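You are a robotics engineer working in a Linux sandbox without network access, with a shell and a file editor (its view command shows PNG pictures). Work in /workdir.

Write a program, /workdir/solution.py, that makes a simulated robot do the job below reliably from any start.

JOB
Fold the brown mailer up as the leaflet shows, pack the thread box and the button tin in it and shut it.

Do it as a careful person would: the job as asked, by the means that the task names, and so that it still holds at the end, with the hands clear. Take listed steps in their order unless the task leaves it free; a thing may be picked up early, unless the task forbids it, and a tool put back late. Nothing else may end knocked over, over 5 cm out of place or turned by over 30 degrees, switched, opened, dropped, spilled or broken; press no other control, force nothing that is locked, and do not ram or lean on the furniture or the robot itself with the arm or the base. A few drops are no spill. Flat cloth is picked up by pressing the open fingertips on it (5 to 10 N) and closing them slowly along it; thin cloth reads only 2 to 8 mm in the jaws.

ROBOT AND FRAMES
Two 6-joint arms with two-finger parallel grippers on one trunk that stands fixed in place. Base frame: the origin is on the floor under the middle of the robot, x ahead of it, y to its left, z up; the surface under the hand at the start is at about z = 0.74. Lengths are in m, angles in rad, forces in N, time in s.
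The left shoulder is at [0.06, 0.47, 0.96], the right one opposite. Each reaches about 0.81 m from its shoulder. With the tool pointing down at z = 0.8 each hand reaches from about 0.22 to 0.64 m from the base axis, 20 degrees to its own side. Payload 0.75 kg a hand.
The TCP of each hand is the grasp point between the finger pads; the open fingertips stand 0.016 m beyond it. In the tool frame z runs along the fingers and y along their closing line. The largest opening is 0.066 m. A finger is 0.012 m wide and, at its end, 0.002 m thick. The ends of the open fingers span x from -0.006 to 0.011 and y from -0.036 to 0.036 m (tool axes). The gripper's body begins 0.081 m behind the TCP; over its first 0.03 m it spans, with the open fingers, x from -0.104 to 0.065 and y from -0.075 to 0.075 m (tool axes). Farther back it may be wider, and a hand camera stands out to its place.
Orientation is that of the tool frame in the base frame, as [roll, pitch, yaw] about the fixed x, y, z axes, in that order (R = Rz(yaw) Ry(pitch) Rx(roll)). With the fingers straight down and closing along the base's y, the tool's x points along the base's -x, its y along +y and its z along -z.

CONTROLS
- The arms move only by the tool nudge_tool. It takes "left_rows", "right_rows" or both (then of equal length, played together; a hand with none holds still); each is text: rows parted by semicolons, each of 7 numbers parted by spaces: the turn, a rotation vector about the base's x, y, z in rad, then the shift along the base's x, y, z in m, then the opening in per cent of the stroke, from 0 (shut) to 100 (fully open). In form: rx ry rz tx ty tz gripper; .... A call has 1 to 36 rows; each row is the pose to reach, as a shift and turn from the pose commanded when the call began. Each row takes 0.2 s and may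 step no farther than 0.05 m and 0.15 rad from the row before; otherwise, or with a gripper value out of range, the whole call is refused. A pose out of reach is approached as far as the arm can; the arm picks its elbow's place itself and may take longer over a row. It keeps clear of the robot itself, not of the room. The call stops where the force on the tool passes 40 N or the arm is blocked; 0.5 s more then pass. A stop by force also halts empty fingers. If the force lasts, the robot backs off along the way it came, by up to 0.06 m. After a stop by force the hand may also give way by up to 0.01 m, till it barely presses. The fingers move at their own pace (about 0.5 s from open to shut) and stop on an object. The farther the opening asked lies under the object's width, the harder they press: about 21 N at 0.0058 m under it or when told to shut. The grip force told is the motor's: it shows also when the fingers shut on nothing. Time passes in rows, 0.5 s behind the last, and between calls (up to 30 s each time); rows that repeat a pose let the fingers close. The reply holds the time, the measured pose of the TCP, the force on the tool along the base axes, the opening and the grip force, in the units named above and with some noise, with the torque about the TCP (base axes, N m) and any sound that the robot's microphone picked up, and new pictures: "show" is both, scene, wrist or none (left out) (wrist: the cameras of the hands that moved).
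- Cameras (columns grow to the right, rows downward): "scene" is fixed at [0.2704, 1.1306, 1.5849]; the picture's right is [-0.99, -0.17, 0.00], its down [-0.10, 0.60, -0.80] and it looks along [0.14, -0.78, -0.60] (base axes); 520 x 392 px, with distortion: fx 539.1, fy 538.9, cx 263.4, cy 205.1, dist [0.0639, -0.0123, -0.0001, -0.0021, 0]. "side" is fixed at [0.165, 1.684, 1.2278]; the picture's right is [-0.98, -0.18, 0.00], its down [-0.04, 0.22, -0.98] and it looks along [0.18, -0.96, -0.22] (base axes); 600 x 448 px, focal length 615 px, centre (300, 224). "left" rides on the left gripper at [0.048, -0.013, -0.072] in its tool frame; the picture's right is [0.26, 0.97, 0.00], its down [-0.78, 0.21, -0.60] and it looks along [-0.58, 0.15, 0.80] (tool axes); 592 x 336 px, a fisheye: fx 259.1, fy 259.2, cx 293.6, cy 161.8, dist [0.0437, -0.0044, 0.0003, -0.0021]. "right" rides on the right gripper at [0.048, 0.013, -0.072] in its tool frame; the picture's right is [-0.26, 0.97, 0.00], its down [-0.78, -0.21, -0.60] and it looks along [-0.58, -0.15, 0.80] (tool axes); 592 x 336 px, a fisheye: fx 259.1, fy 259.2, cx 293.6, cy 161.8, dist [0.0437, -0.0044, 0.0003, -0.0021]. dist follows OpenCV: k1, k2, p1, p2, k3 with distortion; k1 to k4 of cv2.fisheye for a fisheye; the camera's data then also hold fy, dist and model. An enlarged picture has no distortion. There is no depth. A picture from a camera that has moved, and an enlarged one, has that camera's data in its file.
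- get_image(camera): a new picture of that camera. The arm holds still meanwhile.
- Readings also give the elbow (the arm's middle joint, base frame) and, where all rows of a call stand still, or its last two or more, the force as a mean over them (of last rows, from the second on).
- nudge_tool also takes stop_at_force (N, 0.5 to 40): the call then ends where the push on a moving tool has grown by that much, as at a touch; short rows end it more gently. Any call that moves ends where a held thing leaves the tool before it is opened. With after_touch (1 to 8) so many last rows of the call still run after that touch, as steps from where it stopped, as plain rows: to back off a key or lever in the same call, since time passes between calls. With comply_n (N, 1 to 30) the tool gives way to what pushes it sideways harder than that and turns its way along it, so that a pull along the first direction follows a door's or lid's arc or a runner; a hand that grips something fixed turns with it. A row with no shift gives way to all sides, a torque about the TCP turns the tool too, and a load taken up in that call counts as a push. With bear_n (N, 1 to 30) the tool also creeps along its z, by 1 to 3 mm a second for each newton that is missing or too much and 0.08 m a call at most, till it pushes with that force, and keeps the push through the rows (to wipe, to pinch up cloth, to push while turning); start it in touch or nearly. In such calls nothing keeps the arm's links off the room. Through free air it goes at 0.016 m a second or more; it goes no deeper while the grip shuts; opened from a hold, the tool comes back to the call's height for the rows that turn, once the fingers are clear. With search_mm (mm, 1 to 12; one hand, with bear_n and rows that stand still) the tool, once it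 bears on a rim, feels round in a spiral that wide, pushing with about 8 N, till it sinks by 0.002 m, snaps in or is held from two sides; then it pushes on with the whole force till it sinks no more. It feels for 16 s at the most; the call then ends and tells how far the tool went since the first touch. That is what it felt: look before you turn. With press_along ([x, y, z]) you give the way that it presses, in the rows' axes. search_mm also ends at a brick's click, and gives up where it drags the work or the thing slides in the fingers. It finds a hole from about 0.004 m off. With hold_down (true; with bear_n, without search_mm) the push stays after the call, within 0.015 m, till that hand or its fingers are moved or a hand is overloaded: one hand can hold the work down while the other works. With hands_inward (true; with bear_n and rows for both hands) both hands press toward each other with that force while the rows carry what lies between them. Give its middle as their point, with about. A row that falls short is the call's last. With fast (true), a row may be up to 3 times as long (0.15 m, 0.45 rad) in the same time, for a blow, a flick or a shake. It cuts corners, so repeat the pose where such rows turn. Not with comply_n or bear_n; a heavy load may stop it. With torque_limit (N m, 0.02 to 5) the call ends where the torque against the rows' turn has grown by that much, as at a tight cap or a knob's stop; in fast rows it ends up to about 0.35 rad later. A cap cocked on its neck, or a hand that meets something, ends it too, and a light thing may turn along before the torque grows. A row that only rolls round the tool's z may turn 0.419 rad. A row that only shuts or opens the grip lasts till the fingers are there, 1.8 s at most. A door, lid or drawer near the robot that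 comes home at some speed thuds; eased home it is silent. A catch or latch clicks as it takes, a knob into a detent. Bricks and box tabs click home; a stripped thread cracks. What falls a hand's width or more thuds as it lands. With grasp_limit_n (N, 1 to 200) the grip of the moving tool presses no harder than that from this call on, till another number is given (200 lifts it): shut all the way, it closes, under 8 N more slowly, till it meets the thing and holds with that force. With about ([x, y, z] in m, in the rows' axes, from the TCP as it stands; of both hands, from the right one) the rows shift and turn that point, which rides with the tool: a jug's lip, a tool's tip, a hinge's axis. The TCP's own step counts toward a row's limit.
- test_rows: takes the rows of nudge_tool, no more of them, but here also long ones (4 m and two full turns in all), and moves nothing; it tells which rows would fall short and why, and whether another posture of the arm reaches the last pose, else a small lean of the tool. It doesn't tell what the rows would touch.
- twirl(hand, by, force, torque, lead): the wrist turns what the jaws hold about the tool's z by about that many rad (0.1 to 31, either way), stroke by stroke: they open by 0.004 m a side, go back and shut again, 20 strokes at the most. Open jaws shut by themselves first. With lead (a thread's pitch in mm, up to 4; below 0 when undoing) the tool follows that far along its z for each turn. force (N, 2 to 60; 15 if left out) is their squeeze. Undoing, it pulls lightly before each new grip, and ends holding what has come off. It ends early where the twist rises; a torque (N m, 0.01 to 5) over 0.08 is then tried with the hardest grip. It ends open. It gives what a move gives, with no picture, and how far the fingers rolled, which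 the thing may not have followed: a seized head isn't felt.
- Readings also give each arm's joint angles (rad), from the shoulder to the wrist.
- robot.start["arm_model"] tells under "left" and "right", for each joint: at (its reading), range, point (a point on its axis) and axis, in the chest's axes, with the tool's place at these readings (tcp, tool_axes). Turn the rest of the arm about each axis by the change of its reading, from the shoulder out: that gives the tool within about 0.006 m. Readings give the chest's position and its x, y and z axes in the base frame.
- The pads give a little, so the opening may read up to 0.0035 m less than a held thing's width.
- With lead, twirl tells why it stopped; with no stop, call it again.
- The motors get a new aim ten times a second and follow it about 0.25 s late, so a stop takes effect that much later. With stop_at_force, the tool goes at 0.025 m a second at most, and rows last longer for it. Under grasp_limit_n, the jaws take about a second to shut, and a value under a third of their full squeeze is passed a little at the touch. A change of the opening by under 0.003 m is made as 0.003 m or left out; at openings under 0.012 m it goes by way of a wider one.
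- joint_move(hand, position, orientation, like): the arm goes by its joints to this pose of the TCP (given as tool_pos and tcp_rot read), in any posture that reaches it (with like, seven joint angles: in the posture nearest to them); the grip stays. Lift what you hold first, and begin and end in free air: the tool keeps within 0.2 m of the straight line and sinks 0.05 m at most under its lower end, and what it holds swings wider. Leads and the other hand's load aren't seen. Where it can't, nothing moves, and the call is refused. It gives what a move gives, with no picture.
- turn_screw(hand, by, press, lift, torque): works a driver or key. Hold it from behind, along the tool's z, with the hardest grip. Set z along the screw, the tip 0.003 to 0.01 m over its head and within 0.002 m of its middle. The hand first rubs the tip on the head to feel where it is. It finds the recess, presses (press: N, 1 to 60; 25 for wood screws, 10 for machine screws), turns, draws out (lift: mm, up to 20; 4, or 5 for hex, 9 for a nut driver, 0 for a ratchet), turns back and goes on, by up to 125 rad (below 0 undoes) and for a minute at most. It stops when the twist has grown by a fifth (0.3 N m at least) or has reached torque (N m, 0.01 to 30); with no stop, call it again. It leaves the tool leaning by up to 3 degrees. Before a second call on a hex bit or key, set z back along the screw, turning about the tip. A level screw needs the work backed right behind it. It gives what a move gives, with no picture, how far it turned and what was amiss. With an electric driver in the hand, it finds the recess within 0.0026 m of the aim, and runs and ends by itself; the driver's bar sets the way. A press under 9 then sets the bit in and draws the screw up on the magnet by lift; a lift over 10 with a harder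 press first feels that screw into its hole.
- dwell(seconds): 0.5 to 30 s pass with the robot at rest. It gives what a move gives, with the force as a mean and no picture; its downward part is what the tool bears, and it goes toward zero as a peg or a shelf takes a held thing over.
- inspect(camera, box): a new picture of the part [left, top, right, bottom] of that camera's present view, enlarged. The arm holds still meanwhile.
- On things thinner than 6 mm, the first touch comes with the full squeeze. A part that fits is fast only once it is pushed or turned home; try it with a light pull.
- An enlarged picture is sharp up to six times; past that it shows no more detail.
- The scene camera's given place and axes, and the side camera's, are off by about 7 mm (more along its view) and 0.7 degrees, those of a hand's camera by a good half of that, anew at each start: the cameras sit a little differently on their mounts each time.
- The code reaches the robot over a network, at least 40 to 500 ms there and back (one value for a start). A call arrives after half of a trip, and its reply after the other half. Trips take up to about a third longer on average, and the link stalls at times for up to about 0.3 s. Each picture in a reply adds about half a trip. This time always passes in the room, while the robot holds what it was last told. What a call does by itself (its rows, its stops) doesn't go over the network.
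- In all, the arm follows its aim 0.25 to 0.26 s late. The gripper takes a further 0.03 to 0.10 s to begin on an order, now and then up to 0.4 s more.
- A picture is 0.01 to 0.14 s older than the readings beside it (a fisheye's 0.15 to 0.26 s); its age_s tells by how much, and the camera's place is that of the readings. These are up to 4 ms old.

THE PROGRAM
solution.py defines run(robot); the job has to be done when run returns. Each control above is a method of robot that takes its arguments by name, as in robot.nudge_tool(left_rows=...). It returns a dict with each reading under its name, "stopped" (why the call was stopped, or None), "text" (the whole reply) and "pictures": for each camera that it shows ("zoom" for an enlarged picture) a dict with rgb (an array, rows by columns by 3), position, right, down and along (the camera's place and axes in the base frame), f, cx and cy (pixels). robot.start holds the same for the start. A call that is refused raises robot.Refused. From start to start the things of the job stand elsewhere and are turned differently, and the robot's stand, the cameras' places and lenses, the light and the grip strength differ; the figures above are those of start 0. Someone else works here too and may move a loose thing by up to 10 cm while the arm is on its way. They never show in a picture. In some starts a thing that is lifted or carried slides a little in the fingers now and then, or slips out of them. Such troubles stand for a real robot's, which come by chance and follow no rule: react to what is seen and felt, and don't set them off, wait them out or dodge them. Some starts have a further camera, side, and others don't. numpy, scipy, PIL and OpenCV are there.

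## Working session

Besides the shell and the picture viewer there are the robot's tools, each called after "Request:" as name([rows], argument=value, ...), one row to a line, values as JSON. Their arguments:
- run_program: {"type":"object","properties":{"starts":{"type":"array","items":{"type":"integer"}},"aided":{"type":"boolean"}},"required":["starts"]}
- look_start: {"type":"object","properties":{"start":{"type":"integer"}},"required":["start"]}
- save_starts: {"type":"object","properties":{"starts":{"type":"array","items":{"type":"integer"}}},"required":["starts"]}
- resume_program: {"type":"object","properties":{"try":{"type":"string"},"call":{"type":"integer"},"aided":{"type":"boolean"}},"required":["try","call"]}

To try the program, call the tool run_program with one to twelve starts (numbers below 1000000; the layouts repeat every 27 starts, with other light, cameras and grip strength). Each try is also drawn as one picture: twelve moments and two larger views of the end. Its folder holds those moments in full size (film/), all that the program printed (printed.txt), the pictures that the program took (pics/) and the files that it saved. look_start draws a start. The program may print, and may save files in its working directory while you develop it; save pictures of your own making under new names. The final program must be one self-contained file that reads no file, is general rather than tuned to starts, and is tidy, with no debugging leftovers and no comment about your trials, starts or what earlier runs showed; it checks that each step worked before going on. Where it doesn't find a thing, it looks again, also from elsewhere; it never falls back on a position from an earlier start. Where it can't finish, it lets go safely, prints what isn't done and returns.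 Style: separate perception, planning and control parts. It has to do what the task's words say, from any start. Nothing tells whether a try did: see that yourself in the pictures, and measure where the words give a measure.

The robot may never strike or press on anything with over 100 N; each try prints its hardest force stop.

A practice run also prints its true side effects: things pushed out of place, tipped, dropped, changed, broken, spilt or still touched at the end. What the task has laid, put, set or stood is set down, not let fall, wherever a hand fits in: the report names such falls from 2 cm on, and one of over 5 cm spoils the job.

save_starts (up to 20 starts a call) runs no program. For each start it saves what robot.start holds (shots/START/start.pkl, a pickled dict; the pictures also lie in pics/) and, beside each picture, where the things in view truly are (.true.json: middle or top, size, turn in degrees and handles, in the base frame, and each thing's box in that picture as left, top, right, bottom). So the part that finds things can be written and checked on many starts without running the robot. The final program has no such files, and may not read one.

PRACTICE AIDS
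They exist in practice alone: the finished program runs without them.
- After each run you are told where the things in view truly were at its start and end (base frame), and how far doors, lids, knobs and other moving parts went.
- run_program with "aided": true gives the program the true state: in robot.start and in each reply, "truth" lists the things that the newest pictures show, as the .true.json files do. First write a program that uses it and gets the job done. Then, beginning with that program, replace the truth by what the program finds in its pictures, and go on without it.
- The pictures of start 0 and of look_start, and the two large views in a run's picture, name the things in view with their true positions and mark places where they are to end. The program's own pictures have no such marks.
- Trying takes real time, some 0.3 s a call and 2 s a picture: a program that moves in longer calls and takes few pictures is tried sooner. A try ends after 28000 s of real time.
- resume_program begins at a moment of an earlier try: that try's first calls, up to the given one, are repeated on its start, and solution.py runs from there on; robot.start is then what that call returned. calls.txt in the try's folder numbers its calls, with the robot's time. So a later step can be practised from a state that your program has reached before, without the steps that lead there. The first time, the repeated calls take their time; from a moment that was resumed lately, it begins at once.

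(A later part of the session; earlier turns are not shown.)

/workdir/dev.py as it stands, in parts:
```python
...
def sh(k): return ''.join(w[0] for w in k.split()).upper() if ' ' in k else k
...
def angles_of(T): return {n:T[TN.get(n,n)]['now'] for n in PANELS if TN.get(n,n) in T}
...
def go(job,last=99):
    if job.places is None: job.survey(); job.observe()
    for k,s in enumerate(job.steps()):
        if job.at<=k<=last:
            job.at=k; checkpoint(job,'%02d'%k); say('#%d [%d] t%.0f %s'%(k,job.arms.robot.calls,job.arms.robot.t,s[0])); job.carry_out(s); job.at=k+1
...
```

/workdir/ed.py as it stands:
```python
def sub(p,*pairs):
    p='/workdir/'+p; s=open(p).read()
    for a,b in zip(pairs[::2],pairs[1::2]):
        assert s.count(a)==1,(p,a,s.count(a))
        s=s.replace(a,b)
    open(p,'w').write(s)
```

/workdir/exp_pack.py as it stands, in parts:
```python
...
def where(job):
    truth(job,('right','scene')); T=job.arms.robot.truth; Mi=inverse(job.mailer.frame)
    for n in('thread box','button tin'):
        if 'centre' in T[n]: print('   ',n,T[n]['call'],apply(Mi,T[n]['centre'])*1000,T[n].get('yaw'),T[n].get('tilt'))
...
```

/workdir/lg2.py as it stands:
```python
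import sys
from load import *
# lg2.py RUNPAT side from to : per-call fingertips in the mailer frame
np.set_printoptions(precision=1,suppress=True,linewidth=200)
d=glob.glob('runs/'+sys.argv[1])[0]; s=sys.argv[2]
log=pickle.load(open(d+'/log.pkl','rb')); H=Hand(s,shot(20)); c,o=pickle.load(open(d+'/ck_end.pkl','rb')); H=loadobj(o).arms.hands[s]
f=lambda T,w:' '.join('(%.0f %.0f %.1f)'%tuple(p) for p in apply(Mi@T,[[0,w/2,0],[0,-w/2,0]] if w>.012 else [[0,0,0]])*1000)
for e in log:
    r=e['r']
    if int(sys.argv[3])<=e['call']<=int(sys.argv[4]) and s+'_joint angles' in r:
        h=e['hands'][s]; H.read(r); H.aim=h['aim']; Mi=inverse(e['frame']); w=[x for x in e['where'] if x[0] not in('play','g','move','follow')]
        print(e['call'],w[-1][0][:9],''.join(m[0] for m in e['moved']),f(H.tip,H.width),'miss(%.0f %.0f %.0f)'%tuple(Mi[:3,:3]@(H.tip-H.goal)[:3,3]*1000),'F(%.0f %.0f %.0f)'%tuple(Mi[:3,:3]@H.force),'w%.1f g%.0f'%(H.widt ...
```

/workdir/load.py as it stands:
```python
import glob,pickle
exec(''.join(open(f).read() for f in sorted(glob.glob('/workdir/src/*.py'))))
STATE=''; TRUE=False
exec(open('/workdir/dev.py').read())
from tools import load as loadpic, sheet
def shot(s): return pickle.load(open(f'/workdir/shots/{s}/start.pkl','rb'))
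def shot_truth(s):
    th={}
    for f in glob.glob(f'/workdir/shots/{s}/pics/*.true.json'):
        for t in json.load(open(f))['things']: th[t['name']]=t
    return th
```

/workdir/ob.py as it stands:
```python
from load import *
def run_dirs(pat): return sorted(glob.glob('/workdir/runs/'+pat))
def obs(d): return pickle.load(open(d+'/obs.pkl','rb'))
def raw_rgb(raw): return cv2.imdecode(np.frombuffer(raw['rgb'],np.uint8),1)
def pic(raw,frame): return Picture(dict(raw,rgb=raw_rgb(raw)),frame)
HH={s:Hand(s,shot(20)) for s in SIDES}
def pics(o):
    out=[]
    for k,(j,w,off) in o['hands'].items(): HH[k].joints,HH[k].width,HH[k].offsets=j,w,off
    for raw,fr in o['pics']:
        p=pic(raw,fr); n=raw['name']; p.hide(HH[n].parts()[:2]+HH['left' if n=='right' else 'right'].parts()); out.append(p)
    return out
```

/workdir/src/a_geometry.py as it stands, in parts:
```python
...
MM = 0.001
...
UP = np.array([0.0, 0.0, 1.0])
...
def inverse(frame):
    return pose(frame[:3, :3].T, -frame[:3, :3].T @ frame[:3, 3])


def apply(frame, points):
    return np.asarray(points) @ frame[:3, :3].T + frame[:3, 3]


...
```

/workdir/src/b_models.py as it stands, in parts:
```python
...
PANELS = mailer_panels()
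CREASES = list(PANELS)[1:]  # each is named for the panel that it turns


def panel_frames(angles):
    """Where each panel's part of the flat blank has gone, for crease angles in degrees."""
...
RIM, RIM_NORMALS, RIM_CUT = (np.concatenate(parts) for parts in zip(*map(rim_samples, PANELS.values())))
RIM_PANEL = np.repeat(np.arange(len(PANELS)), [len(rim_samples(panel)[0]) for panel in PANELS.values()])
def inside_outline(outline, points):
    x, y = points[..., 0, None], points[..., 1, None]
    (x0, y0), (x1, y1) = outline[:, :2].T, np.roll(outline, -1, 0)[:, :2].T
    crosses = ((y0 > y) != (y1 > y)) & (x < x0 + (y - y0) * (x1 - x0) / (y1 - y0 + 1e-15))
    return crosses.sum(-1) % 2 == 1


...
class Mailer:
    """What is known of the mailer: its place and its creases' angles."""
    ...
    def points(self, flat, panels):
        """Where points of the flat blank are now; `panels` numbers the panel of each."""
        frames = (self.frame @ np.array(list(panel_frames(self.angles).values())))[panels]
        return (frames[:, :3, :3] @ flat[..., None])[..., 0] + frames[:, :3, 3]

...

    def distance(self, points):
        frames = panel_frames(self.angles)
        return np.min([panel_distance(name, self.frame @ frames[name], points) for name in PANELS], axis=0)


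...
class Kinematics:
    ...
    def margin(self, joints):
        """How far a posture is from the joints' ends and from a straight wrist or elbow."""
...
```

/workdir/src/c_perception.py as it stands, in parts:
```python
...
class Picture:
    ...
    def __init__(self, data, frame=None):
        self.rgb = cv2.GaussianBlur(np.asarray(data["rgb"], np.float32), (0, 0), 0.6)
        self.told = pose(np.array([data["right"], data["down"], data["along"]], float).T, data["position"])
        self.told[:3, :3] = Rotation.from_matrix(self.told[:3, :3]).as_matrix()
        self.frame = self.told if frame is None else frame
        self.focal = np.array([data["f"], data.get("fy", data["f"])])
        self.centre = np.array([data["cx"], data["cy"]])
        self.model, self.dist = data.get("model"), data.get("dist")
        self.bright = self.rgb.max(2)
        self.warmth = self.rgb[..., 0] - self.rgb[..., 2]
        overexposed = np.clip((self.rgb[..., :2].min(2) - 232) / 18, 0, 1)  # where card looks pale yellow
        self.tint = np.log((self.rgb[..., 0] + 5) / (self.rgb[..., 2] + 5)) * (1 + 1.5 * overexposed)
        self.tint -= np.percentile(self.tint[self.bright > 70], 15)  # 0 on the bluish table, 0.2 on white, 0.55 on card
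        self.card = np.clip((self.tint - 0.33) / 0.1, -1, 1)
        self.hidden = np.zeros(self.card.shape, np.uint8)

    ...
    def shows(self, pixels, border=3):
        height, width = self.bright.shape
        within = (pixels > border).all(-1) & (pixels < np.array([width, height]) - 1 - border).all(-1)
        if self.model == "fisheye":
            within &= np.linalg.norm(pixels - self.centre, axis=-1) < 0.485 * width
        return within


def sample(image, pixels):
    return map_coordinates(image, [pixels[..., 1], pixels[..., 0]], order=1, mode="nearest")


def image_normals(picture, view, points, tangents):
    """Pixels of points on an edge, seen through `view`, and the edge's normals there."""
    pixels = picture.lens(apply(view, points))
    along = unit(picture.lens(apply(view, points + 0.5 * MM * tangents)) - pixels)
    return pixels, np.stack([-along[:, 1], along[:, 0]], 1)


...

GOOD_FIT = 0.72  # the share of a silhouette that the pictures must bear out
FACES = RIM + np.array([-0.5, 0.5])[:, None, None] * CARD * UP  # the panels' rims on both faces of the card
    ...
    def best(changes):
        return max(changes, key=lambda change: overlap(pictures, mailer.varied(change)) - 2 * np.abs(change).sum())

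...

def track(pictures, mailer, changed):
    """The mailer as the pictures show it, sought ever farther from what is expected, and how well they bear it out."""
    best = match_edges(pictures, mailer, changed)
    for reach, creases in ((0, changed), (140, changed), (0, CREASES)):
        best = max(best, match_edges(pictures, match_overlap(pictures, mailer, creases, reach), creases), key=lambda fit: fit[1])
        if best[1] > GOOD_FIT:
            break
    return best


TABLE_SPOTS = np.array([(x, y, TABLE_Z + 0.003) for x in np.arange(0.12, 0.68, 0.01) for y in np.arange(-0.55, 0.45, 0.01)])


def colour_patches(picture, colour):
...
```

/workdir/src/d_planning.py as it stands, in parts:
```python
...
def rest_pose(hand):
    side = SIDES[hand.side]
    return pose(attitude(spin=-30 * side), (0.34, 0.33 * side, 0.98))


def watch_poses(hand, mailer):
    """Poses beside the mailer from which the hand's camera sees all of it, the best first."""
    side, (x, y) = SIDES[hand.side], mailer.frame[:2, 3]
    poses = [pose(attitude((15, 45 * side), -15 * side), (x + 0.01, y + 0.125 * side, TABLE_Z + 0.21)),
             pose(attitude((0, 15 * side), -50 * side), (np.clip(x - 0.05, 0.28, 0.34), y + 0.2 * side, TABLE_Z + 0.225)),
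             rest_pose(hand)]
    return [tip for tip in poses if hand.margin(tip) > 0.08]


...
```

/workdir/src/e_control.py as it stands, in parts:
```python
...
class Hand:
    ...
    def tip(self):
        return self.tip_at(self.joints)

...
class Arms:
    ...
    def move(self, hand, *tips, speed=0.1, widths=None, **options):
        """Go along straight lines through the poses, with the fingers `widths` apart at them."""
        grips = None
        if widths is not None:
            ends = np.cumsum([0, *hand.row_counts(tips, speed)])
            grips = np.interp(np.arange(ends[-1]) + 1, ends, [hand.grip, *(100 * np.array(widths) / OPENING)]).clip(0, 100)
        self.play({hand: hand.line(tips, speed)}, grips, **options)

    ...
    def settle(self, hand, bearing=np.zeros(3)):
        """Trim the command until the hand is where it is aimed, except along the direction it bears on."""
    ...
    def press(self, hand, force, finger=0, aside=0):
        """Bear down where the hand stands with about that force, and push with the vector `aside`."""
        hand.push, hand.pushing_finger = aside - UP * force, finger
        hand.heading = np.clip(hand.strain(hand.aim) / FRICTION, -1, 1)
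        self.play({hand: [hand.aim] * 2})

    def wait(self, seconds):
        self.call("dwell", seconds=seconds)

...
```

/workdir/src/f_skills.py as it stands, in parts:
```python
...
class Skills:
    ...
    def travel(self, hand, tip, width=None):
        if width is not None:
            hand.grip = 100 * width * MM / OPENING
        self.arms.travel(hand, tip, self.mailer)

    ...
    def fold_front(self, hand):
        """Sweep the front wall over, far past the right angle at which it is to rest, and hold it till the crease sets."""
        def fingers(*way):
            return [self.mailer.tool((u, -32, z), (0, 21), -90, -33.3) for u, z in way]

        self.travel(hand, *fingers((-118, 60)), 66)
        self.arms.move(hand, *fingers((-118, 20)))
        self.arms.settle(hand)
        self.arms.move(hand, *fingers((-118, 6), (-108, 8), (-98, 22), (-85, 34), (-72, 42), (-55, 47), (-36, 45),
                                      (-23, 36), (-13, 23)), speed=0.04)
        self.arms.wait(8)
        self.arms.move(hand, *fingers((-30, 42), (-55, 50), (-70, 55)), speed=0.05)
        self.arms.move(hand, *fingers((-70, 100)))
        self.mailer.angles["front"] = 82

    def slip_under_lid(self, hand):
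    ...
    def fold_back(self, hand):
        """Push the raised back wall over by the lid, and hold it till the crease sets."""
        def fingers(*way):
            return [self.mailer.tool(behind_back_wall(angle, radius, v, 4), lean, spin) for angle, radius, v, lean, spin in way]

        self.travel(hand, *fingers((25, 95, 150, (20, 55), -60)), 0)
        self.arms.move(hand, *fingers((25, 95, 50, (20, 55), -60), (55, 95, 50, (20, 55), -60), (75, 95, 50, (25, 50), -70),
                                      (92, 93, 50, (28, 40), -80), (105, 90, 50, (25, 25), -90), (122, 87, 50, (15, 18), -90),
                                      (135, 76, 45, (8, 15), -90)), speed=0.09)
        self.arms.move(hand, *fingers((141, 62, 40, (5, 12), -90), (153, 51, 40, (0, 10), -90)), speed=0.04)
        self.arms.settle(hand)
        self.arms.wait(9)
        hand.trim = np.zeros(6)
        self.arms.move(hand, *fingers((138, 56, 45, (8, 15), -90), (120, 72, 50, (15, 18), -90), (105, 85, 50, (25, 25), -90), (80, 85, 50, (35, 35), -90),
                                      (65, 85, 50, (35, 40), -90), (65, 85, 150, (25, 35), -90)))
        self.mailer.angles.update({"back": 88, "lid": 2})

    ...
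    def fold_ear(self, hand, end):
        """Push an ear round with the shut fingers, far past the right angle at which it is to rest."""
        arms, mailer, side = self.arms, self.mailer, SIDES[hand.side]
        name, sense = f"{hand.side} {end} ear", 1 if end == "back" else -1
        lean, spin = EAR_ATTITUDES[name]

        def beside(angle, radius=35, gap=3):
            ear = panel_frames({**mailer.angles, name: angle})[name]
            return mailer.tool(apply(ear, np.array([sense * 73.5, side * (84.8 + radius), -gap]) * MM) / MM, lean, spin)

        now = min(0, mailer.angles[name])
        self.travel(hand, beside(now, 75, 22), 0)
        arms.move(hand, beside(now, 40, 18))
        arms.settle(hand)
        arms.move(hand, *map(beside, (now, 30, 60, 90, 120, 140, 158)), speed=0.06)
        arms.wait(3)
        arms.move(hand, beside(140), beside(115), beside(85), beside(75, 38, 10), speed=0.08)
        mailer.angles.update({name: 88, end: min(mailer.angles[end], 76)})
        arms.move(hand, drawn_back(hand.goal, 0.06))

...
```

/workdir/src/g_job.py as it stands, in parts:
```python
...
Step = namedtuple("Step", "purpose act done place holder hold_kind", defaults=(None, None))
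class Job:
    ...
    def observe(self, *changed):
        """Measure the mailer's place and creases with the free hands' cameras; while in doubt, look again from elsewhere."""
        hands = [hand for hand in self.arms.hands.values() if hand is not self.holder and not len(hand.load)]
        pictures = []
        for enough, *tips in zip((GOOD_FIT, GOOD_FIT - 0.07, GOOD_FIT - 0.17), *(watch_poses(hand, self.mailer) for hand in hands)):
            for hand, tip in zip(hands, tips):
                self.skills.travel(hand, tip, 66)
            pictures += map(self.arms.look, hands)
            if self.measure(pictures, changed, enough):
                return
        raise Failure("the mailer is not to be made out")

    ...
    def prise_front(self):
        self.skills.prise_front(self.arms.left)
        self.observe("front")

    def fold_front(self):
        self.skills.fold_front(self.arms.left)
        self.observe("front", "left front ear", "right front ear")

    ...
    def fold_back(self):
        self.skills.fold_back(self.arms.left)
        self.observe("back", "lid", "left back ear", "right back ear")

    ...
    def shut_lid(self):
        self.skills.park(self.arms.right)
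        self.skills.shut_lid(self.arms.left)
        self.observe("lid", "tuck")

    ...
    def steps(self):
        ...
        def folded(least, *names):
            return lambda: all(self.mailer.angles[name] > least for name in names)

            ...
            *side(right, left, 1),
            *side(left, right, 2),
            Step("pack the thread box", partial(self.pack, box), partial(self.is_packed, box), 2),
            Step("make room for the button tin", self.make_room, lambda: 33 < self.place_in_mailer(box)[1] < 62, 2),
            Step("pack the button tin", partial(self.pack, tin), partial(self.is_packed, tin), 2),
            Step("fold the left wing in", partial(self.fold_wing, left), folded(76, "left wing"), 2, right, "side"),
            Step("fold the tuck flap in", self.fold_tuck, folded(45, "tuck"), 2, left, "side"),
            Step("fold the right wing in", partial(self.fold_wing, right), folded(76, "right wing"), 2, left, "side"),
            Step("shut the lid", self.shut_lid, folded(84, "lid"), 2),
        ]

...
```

```bash
cd /workdir && sed -n '/^#1/,$p' runs/062_start8/say.txt | cut -c1-150; sed -n '/^#1/,$p' runs/062_start1/say.txt | cut -c1-150; python3 lg2.py 062_start1 left 137 142; python3 lg2.py 062_start1 right 137 141;
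```

```text
#1 [78] t141 fold the front wall
 O[88] q0.99 (456 213 y-1) d(-7 2 -1)  front=85/84 LFE=-1/-1 RFE=-1/-1
#2 [88] t169 lift the back wall
 O[94] q0.99 (457 212 y-0) d(-6 1 -0)  
 O[104] q1.00 (383 216 y-1) d(-8 2 -0)  
 O[111] q0.99 (387 215 y-0) d(-5 1 -0)  front=85/84
 O[119] q0.99 (385 215 y1) d(-7 2 -1)  
 O[141] q0.96 (386 206 y-1) d(-6 2 -0)  back=44/44 LW=10/11
#3 [141] t258 fold the back wall
 O[147] q0.95 (386 205 y-1) d(-6 1 -0)  
 O[153] q0.96 (382 202 y-1) d(-7 2 -0)  
 O[162] q0.99 (378 201 y1) d(-6 2 -0)  back=89/89 lid=0/0 LBE=-6/-16 RBE=12/-16
#4 [162] t308 fold the left back ear in
 O[172] q0.93 (381 200 y-0) d(-5 2 -0)  back=77/77 LBE=88/85 RBE=12/-16
#5 [172] t336 fold the left front ear in
 O[181] q0.79 (381 200 y-0) d(-5 2 -0)  front=74/73 LFE=82/? RBE=12/-16
#6 [181] t363 fold the right back ear in
 O[187] q0.80 (380 199 y-0) d(-6 2 -0)  RBE=12/-16
 O[195] q0.98 (382 218 y-1) d(-8 2 0)  
 O[205] q0.93 (383 218 y-1) d(-7 1 0)  back=76/76 RBE=88/?
#7 [205] t403 fold the right front ear in
 O[215] q0.94 (383 218 y-1) d(-7 1 0)  front=89/88 RFE=76/82
#8 [215] t429 raise the right side
 O[230] q0.95 (387 221 y0) d(-7 1 0)  back=70/70 RO=48/47 RFE=75/83
#9 [230] t453 roll the right side in
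 O[235] q0.88 (386 75 y0) d(-7 1 0)  LBE=91/85 RFE=75/82
 O[242] q0.95 (387 76 y-0) d(-6 2 -0)  back=85/84 LBE=91/85 RFE=74/82
 O[268] q0.74 (387 87 y1) d(-7 8 -0)  back=68/70 tuck=5/? LT=-6/1 LBE=106/92 RT=48/38 RI=47/70 RFE=49/?
 O[275] q0.93 (385 81 y-0) d(-6 2 -0)  front=85/? tuck=0/-0 LBE=105/85 RT=46/38 RI=48/70 RFE=49/82 RBE=88/-16
 O[283] q0.88 (389 80 y1) d(-7 1 -0)  LBE=103/85 RI=48/70 RFE=48/84
 O[290] q0.94 (388 81 y0) d(-7 2 0)  back=85/83 LBE=103/85 RI=48/70 RFE=48/82
  [294] row 3 (right hand): the force on the tool passed its limit 
 RECOVER[296] stopped in row 3 (right hand): the force on the tool passed its limit at 46 N (the reading roll_side:1694 roll_side:1366
FAILURE RuntimeError strict experiment:1920 go:1912 carry_out:1792 recover:1904
#1 [77] t136 fold the front wall
 O[87] q0.98 (360 216 y-2) d(-0 2 -1)  front=86/86 LFE=-8/-7 RFE=-8/-7
#2 [87] t164 lift the back wall
 O[93] q0.99 (360 216 y-2) d(1 2 0)  
 O[104] q0.97 (355 214 y1) d(1 2 -0)  
 O[125] q0.91 (352 205 y-1) d(0 3 -0)  back=45/43 LW=10/11
#3 [125] t228 fold the back wall
 O[131] q0.92 (354 204 y-1) d(2 2 -0)  
 O[137] q0.92 (352 203 y-1) d(1 2 0)  
  [140] row 5 (left hand): the force on the tool passed its limit a
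 RECOVER[142] stopped in row 5 (left hand): the force on the tool passed its limit at 47 N (the readings fold_back:1675 fold_back:1298
FAILURE RuntimeError strict experiment:1920 go:1912 carry_out:1792 recover:1904
138 call l (152 152 26.6) (126 146 49.4) miss(-1 -1 1) F(-10 -1 4) w35.0 g0  
139 call l (1 48 57.1) miss(0 3 1) F(9 -3 -2) w0.0 g10  
140 call l (8 42 34.5) miss(0 2 8) F(1 -1 -2) w0.0 g0 row 5 (left hand): the force on the tool passed i 
141 call  (8 42 33.9) miss(0 -0 -1) F(3 -2 8) w0.0 g0  
142 call  (8 42 33.5) miss(-0 0 -1) F(3 -1 6) w0.0 g0  
138 call l (-15 -129 4.3) miss(-1 -0 1) F(5 9 17) w0.0 g18  
139 call l (-15 -129 4.3) miss(-1 -0 1) F(5 8 17) w0.0 g19  
140 call l (-15 -129 4.2) miss(-1 -1 1) F(1 3 0) w0.0 g19 row 5 (left hand): the force on the tool passed i 
141 call  (-15 -129 4.2) miss(-1 -1 1) F(-0 1 -0) w0.0 g19  
```

```bash
cd /workdir
cat > t.py <<'E'
from ob import *
import sys,time
def covered(mailer, eye, points):
    out=np.zeros(len(points),bool)
    for name,frame in panel_frames(mailer.angles).items():
        view=inverse(mailer.frame@frame); a=apply(view,eye); b=apply(view,points)
        part=a[2]/(a[2]-b[:,2]+1e-12)
        out|=(part>0)&(part<1-0.004/np.linalg.norm(b-a,axis=1))&inside_outline(PANELS[name].outline,a+part[:,None]*(b-a))
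    return out
def carried(name):
    return [name]+[n for c,p in PANELS.items() if p.parent==name for n in carried(c)]
def support(P,m,name):
    ch=RIM_CUT&np.isin(RIM_PANEL,[list(PANELS).index(n) for n in carried(name)])
    pts=m.points(RIM[ch],RIM_PANEL[ch]); tan=m.points(RIM[ch]+MM*np.cross(RIM_NORMALS[ch],UP),RIM_PANEL[ch])-pts; s=0;n=0
    for p in P:
        px,nn=image_normals(p,inverse(p.frame),pts,tan/MM)
        ok=p.shows(px,5)&(sample(p.hidden,px)==0)&~covered(m,p.frame[:3,3],pts)
        line=px[:,None]+np.arange(-3,3.1)[:,None]*nn[:,None]
        prof=sample(np.log(p.rgb.mean(2)+20),line); r=np.ptp(prof,axis=1)
        card=sample(p.card,line).max(1)>0
        s+=np.where(card,np.clip((r-0.11)/0.05,-1,1),-1)[ok].sum(); n+=ok.sum()
    return s,n
for d in run_dirs(sys.argv[1]):
    print(d[-12:]); O=obs(d); T={}
    for k,o in enumerate(O):
        if o['kind']!='mailer': continue
        names=[c for c in o['changed'] if len(o['changed'])<9 and ('ear' in c or 'wing' in c or c=='tuck')]
        if not names: continue
        T={}
        for x in O[k:k+4][::-1]: T.update(angles_of(x['truth']))
        P=pics(o); m,q=track(P,Mailer(o['frame'],o['angles']),o['changed'])
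        for n in names:
            A=np.arange(-30,121,3); S=np.array([support(P,Mailer(m.frame,{**m.angles,n:a}),n) for a in A]); b=S[:,0].argmax(); far=np.abs(A-A[b])>20
            print(' ',o['call'],''.join(x[0]['name'][0] for x in o['pics']),sh(n),'true %.0f sil %.0f scan %d (%.0f/%d) next %d (%.0f/%d)'%(T.get(n,-99),m.angles[n],A[b],*S[b],A[far][S[far,0].argmax()],*S[far][S[far,0].argmax()]))
E
python3 t.py '06[012]_start8'; python3 t.py '060_start*'
```

```text
s/061_start8
  246 l LBE true 88 sil 88 scan 90 (24/25) next 69 (9/21)
  256 l LFE true 88 sil 83 scan 84 (29/29) next -6 (6/29)
  280 r RBE true 85 sil 88 scan 81 (28/28) next -3 (5/9)
  288 r RFE true 85 sil 75 scan 78 (28/29) next 3 (5/29)
s/062_start8
  88 l LFE true -1 sil -1 scan 3 (24/29) next 24 (-6/29)
  88 l RFE true -1 sil -1 scan 3 (15/20) next 27 (-5/27)
  141 l LW true 11 sil 10 scan 18 (25/26) next -30 (8/25)
  162 l LBE true -16 sil -6 scan -24 (5/8) next 3 (4/7)
  162 l RBE true -16 sil 12 scan -12 (2/16) next 9 (-9/29)
  172 l LBE true 85 sil 88 scan 87 (25/25) next 66 (10/21)
  181 l LFE true 86 sil 82 scan 81 (29/29) next 60 (7/29)
  205 r RBE true -99 sil 88 scan -18 (6/7) next 6 (2/17)
  215 r RFE true 82 sil 76 scan 78 (28/29) next 3 (6/29)
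s/060_start1
  244 l LBE true 87 sil 88 scan 87 (22/23) next 66 (5/20)
  254 l LFE true 86 sil 81 scan 81 (19/29) next 54 (4/29)
  279 r RBE true 88 sil 88 scan 87 (22/25) next 66 (6/21)
  281 rr RBE true 88 sil 94 scan 87 (55/58) next 66 (22/58)
  291 r RFE true 86 sil 71 scan 81 (19/29) next 3 (7/29)
/060_start20
  136 l LBE true 90 sil 88 scan 84 (27/27) next 60 (7/21)
  146 l LFE true 89 sil 89 scan 84 (27/29) next 51 (4/29)
  170 r RBE true 88 sil 88 scan 84 (23/23) next 63 (4/23)
  180 r RFE true 91 sil 78 scan 90 (29/29) next 69 (8/29)
```

```bash
cd /workdir && python3 - <<'E'
from ed import sub
sub('src/b_models.py',
"""CREASES = list(PANELS)[1:]  # each is named for the panel that it turns
""","""CREASES = list(PANELS)[1:]  # each is named for the panel that it turns
FLAPS = [name for name in CREASES if name.endswith(("ear", "wing", "tuck"))]
""",
"""    def distance(self, points):
        frames""","""    def covers(self, points, eye):
        \"\"\"Which of the points lie behind a panel, as seen from `eye`.\"\"\"
        covered = np.zeros(len(points), bool)
        for name, frame in panel_frames(self.angles).items():
            start, ends = (apply(inverse(self.frame @ frame), p) for p in (eye, points))
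            part = start[2] / (start[2] - ends[:, 2] + 1e-12)
            before = (part > 0) & (part < 1 - 4 * MM / np.linalg.norm(ends - start, axis=1))
            covered |= before & inside_outline(PANELS[name].outline, start + part[:, None] * (ends - start))
        return covered

    def distance(self, points):
        frames""")
sub('src/c_perception.py',
"""def track(pictures, mailer, changed):""","""def flap_support(pictures, mailer, name, angle):
    \"\"\"With a flap at that angle, how many more points of its rim are borne out by an edge in the pictures than not.\"\"\"
    mailer = Mailer(mailer.frame, {**mailer.angles, name: angle})
    rim = RIM_CUT & (RIM_PANEL == list(PANELS).index(name))
    points, ahead = (mailer.points(RIM[rim] + step * np.cross(RIM_NORMALS[rim], UP), RIM_PANEL[rim]) for step in (0, MM))
    support = 0.0
    for picture in pictures:
        pixels, normals = image_normals(picture, inverse(picture.frame), points, (ahead - points) / MM)
        seen = picture.shows(pixels, 5) & (sample(picture.hidden, pixels) == 0) & ~mailer.covers(points, picture.frame[:3, 3])
        line = pixels[seen, None] + np.arange(-3, 4)[:, None] * normals[seen, None]
        contrast = np.ptp(sample(picture.shade, line), axis=1) * (sample(picture.card, line).max(1) > 0)
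        support += np.clip((contrast - 0.11) / 0.05, -1, 1).sum()
    return support


def check_flap(pictures, mailer, name):
    \"\"\"A flap's angle from its own edges, which also show inside the silhouette, and how sure that is.\"\"\"
    support = partial(flap_support, pictures, mailer, name)
    angle = max(range(-30, 121, 3), key=support)
    if support(angle) < support(mailer.angles[name]) + 8:
        angle = mailer.angles[name]
    return angle, LEAST_FIT + max(support(angle), 1) / 70


def track(pictures, mailer, changed):""",
"""        if best[1] > GOOD_FIT:
            break
    return best
""","""        if best[1] > GOOD_FIT:
            break
    mailer, fit = best
    for name in set(changed) & set(FLAPS):
        mailer.angles[name], sure = check_flap(pictures, mailer, name)
        fit = min(fit, sure)
    return mailer, fit
""",
"GOOD_FIT = 0.72  # the share of a silhouette that the pictures must bear out","GOOD_FIT, LEAST_FIT = 0.72, 0.55  # the share of a silhouette that the pictures should and must bear out",
"""        self.warmth =""","""        self.shade = np.log(self.rgb.mean(2) + 20)
        self.warmth =""")
sub('src/g_job.py',
"zip((GOOD_FIT, GOOD_FIT - 0.07, GOOD_FIT - 0.17), *(watch_poses(hand, self.mailer) for hand in hands)):","zip((GOOD_FIT, GOOD_FIT, LEAST_FIT), *(watch_poses(hand, self.mailer) for hand in hands)):",
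"""self.observe("front", "left front ear", "right front ear")""","""self.observe("front")""",
"""self.observe("back", "lid", "left back ear", "right back ear")""","""self.observe("back", "lid")""",
"""self.observe("lid", "tuck")""","""self.observe("lid", "tuck", "left wing", "right wing")""",
"""Step("shut the lid", self.shut_lid, folded(84, "lid"), 2),""","""Step("shut the lid", self.shut_lid, lambda: folded(84, "lid")() and folded(72, "tuck", "left wing", "right wing")(), 2),""")
sub('src/d_planning.py',
"""             rest_pose(hand)]
    return [tip for tip in poses if hand.margin(tip) > 0.08]""","""             rest_pose(hand)]
    return ([tip for tip in poses if hand.margin(tip) > 0.08] + poses[-1:] * 2)[:3]""")
sub('src/f_skills.py',
"""        now = min(0, mailer.angles[name])
        self.travel(hand, beside(now, 75, 22), 0)
        arms.move(hand, beside(now, 40, 18))
""","""        self.travel(hand, beside(0, 75, 27), 0)
        arms.move(hand, beside(0, 40, 24))
""",
"*map(beside, (now, 30, 60,","*map(beside, (0, 30, 60,",
"""        self.mailer.angles["front"] = 82
""","""        self.mailer.angles.update({"front": 83, "left front ear": -4, "right front ear": -4})
""",
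"""(153, 51, 40, (0, 10), -90)), speed=0.04)
        self.arms.settle(hand)
        self.arms.wait(9)
        hand.trim = np.zeros(6)
""","""(143, 52, 40, (0, 10), -90)), speed=0.04)
        for _ in range(4):  # the ears' corners now rub on the sides, and only give way to a steady push
            hand.aim = hand.joints.copy()
            self.arms.press(hand, 13, aside=-10 * self.mailer.frame[:3, 0])
            self.arms.wait(3)
            u, _, z = apply(inverse(self.mailer.frame), hand.tip[:3, 3]) / MM
            if np.degrees(np.arctan2(z, u - 51.5)) > 143:
                break
        self.arms.wait(6)
        hand.push = np.zeros(3)
""",
'{"back": 88, "lid": 2}','{"back": 87, "left back ear": -10, "right back ear": -10}')
E
python3 trk.py '062_start8' | cut -c1-130 | tail -19 | head -12;  python3 lg2.py 062_start8 left 154 161
```

```text
7 lr 0.4s q0.99 [] d(-5.4 1.3 -0.4) 
8 l 0.2s q0.99 [] d(-6.6 2.1 -0.6) 
9 l 0.3s q0.88 ['back', 'LW'] d(-5.8 1.8 -0.5) 
10 lr 0.4s q0.95 [] d(-5.6 1.3 -0.3) 
11 l 0.2s q0.96 [] d(-6.9 1.6 -0.0) 
12 l 0.5s q0.58 ['back', 'lid', 'LBE', 'RBE'] d(-5.8 2.3 -0.4) LBE=-6/-16 RBE=-12/-16
13 l 0.3s q0.88 ['LBE', 'back'] d(-5.2 2.3 -0.2) LBE=88/85 RBE=12/-16
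14 l 0.3s q0.79 ['LFE', 'front'] d(-5.1 2.2 -0.2) LBE=88/85 RBE=12/-16
15 lr 0.4s q0.80 [] d(-6.1 1.9 -0.1) LFE=83/86 LBE=89/85 RBE=12/-16
16 r 0.2s q0.98 [] d(-7.9 1.7 0.1) LFE=83/86 LBE=90/85
17 r 0.3s q0.64 ['RBE', 'back'] d(-6.5 0.8 0.2) LFE=83/86 LBE=90/85
18 r 0.3s q0.94 ['RFE', 'front'] d(-6.7 1.3 0.1) LFE=83/86 LBE=90/85 RFE=76/82
154 call l (143 150 30.0) (131 147 40.6) miss(-2 -1 -1) F(-14 -2 4) w16.2 g0  
155 call l (3 48 54.9) miss(2 3 -2) F(10 -3 -2) w0.0 g3  
156 call l (15 42 32.2) miss(7 2 5) F(6 -1 13) w0.0 g4  
157 call l (14 41 30.8) miss(7 1 4) F(6 0 15) w0.0 g4  
158 call l (12 41 28.8) miss(4 1 2) F(10 -0 15) w0.0 g3  
159 call  (6 41 25.3) miss(-2 1 -1) F(8 -1 10) w0.0 g3  
160 call l (91 155 70.6) miss(-1 5 -5) F(15 -1 -6) w0.0 g3  
161 call l (13 148 183.2) (4 105 231.3) miss(1 1 -1) F(10 0 -1) w65.7 g0  
```

```bash
cd /workdir && ls && wc -l src/*.py
```

```text
a1.txt
a2.txt
an1.py
an2.py
an3.py
att.py
blank.py
build.py
cal1.pkl
dev.py
dry.py
e1.py
e2.py
ed.py
exp.py
exp_back.py
exp_pack.py
fing.py
gd.py
geo.py
kin.py
lay.py
lg.py
lg2.py
lib0.py
load.py
ob.py
old
pics
runs
sheet.py
shots
sim.py
solution.py
src
start0
t.py
tools.py
trk.py
v
wp.py
   95 src/a_geometry.py
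  267 src/b_models.py
  379 src/c_perception.py
  156 src/d_planning.py
  242 src/e_control.py
  412 src/f_skills.py
  288 src/g_job.py
 1839 total
```

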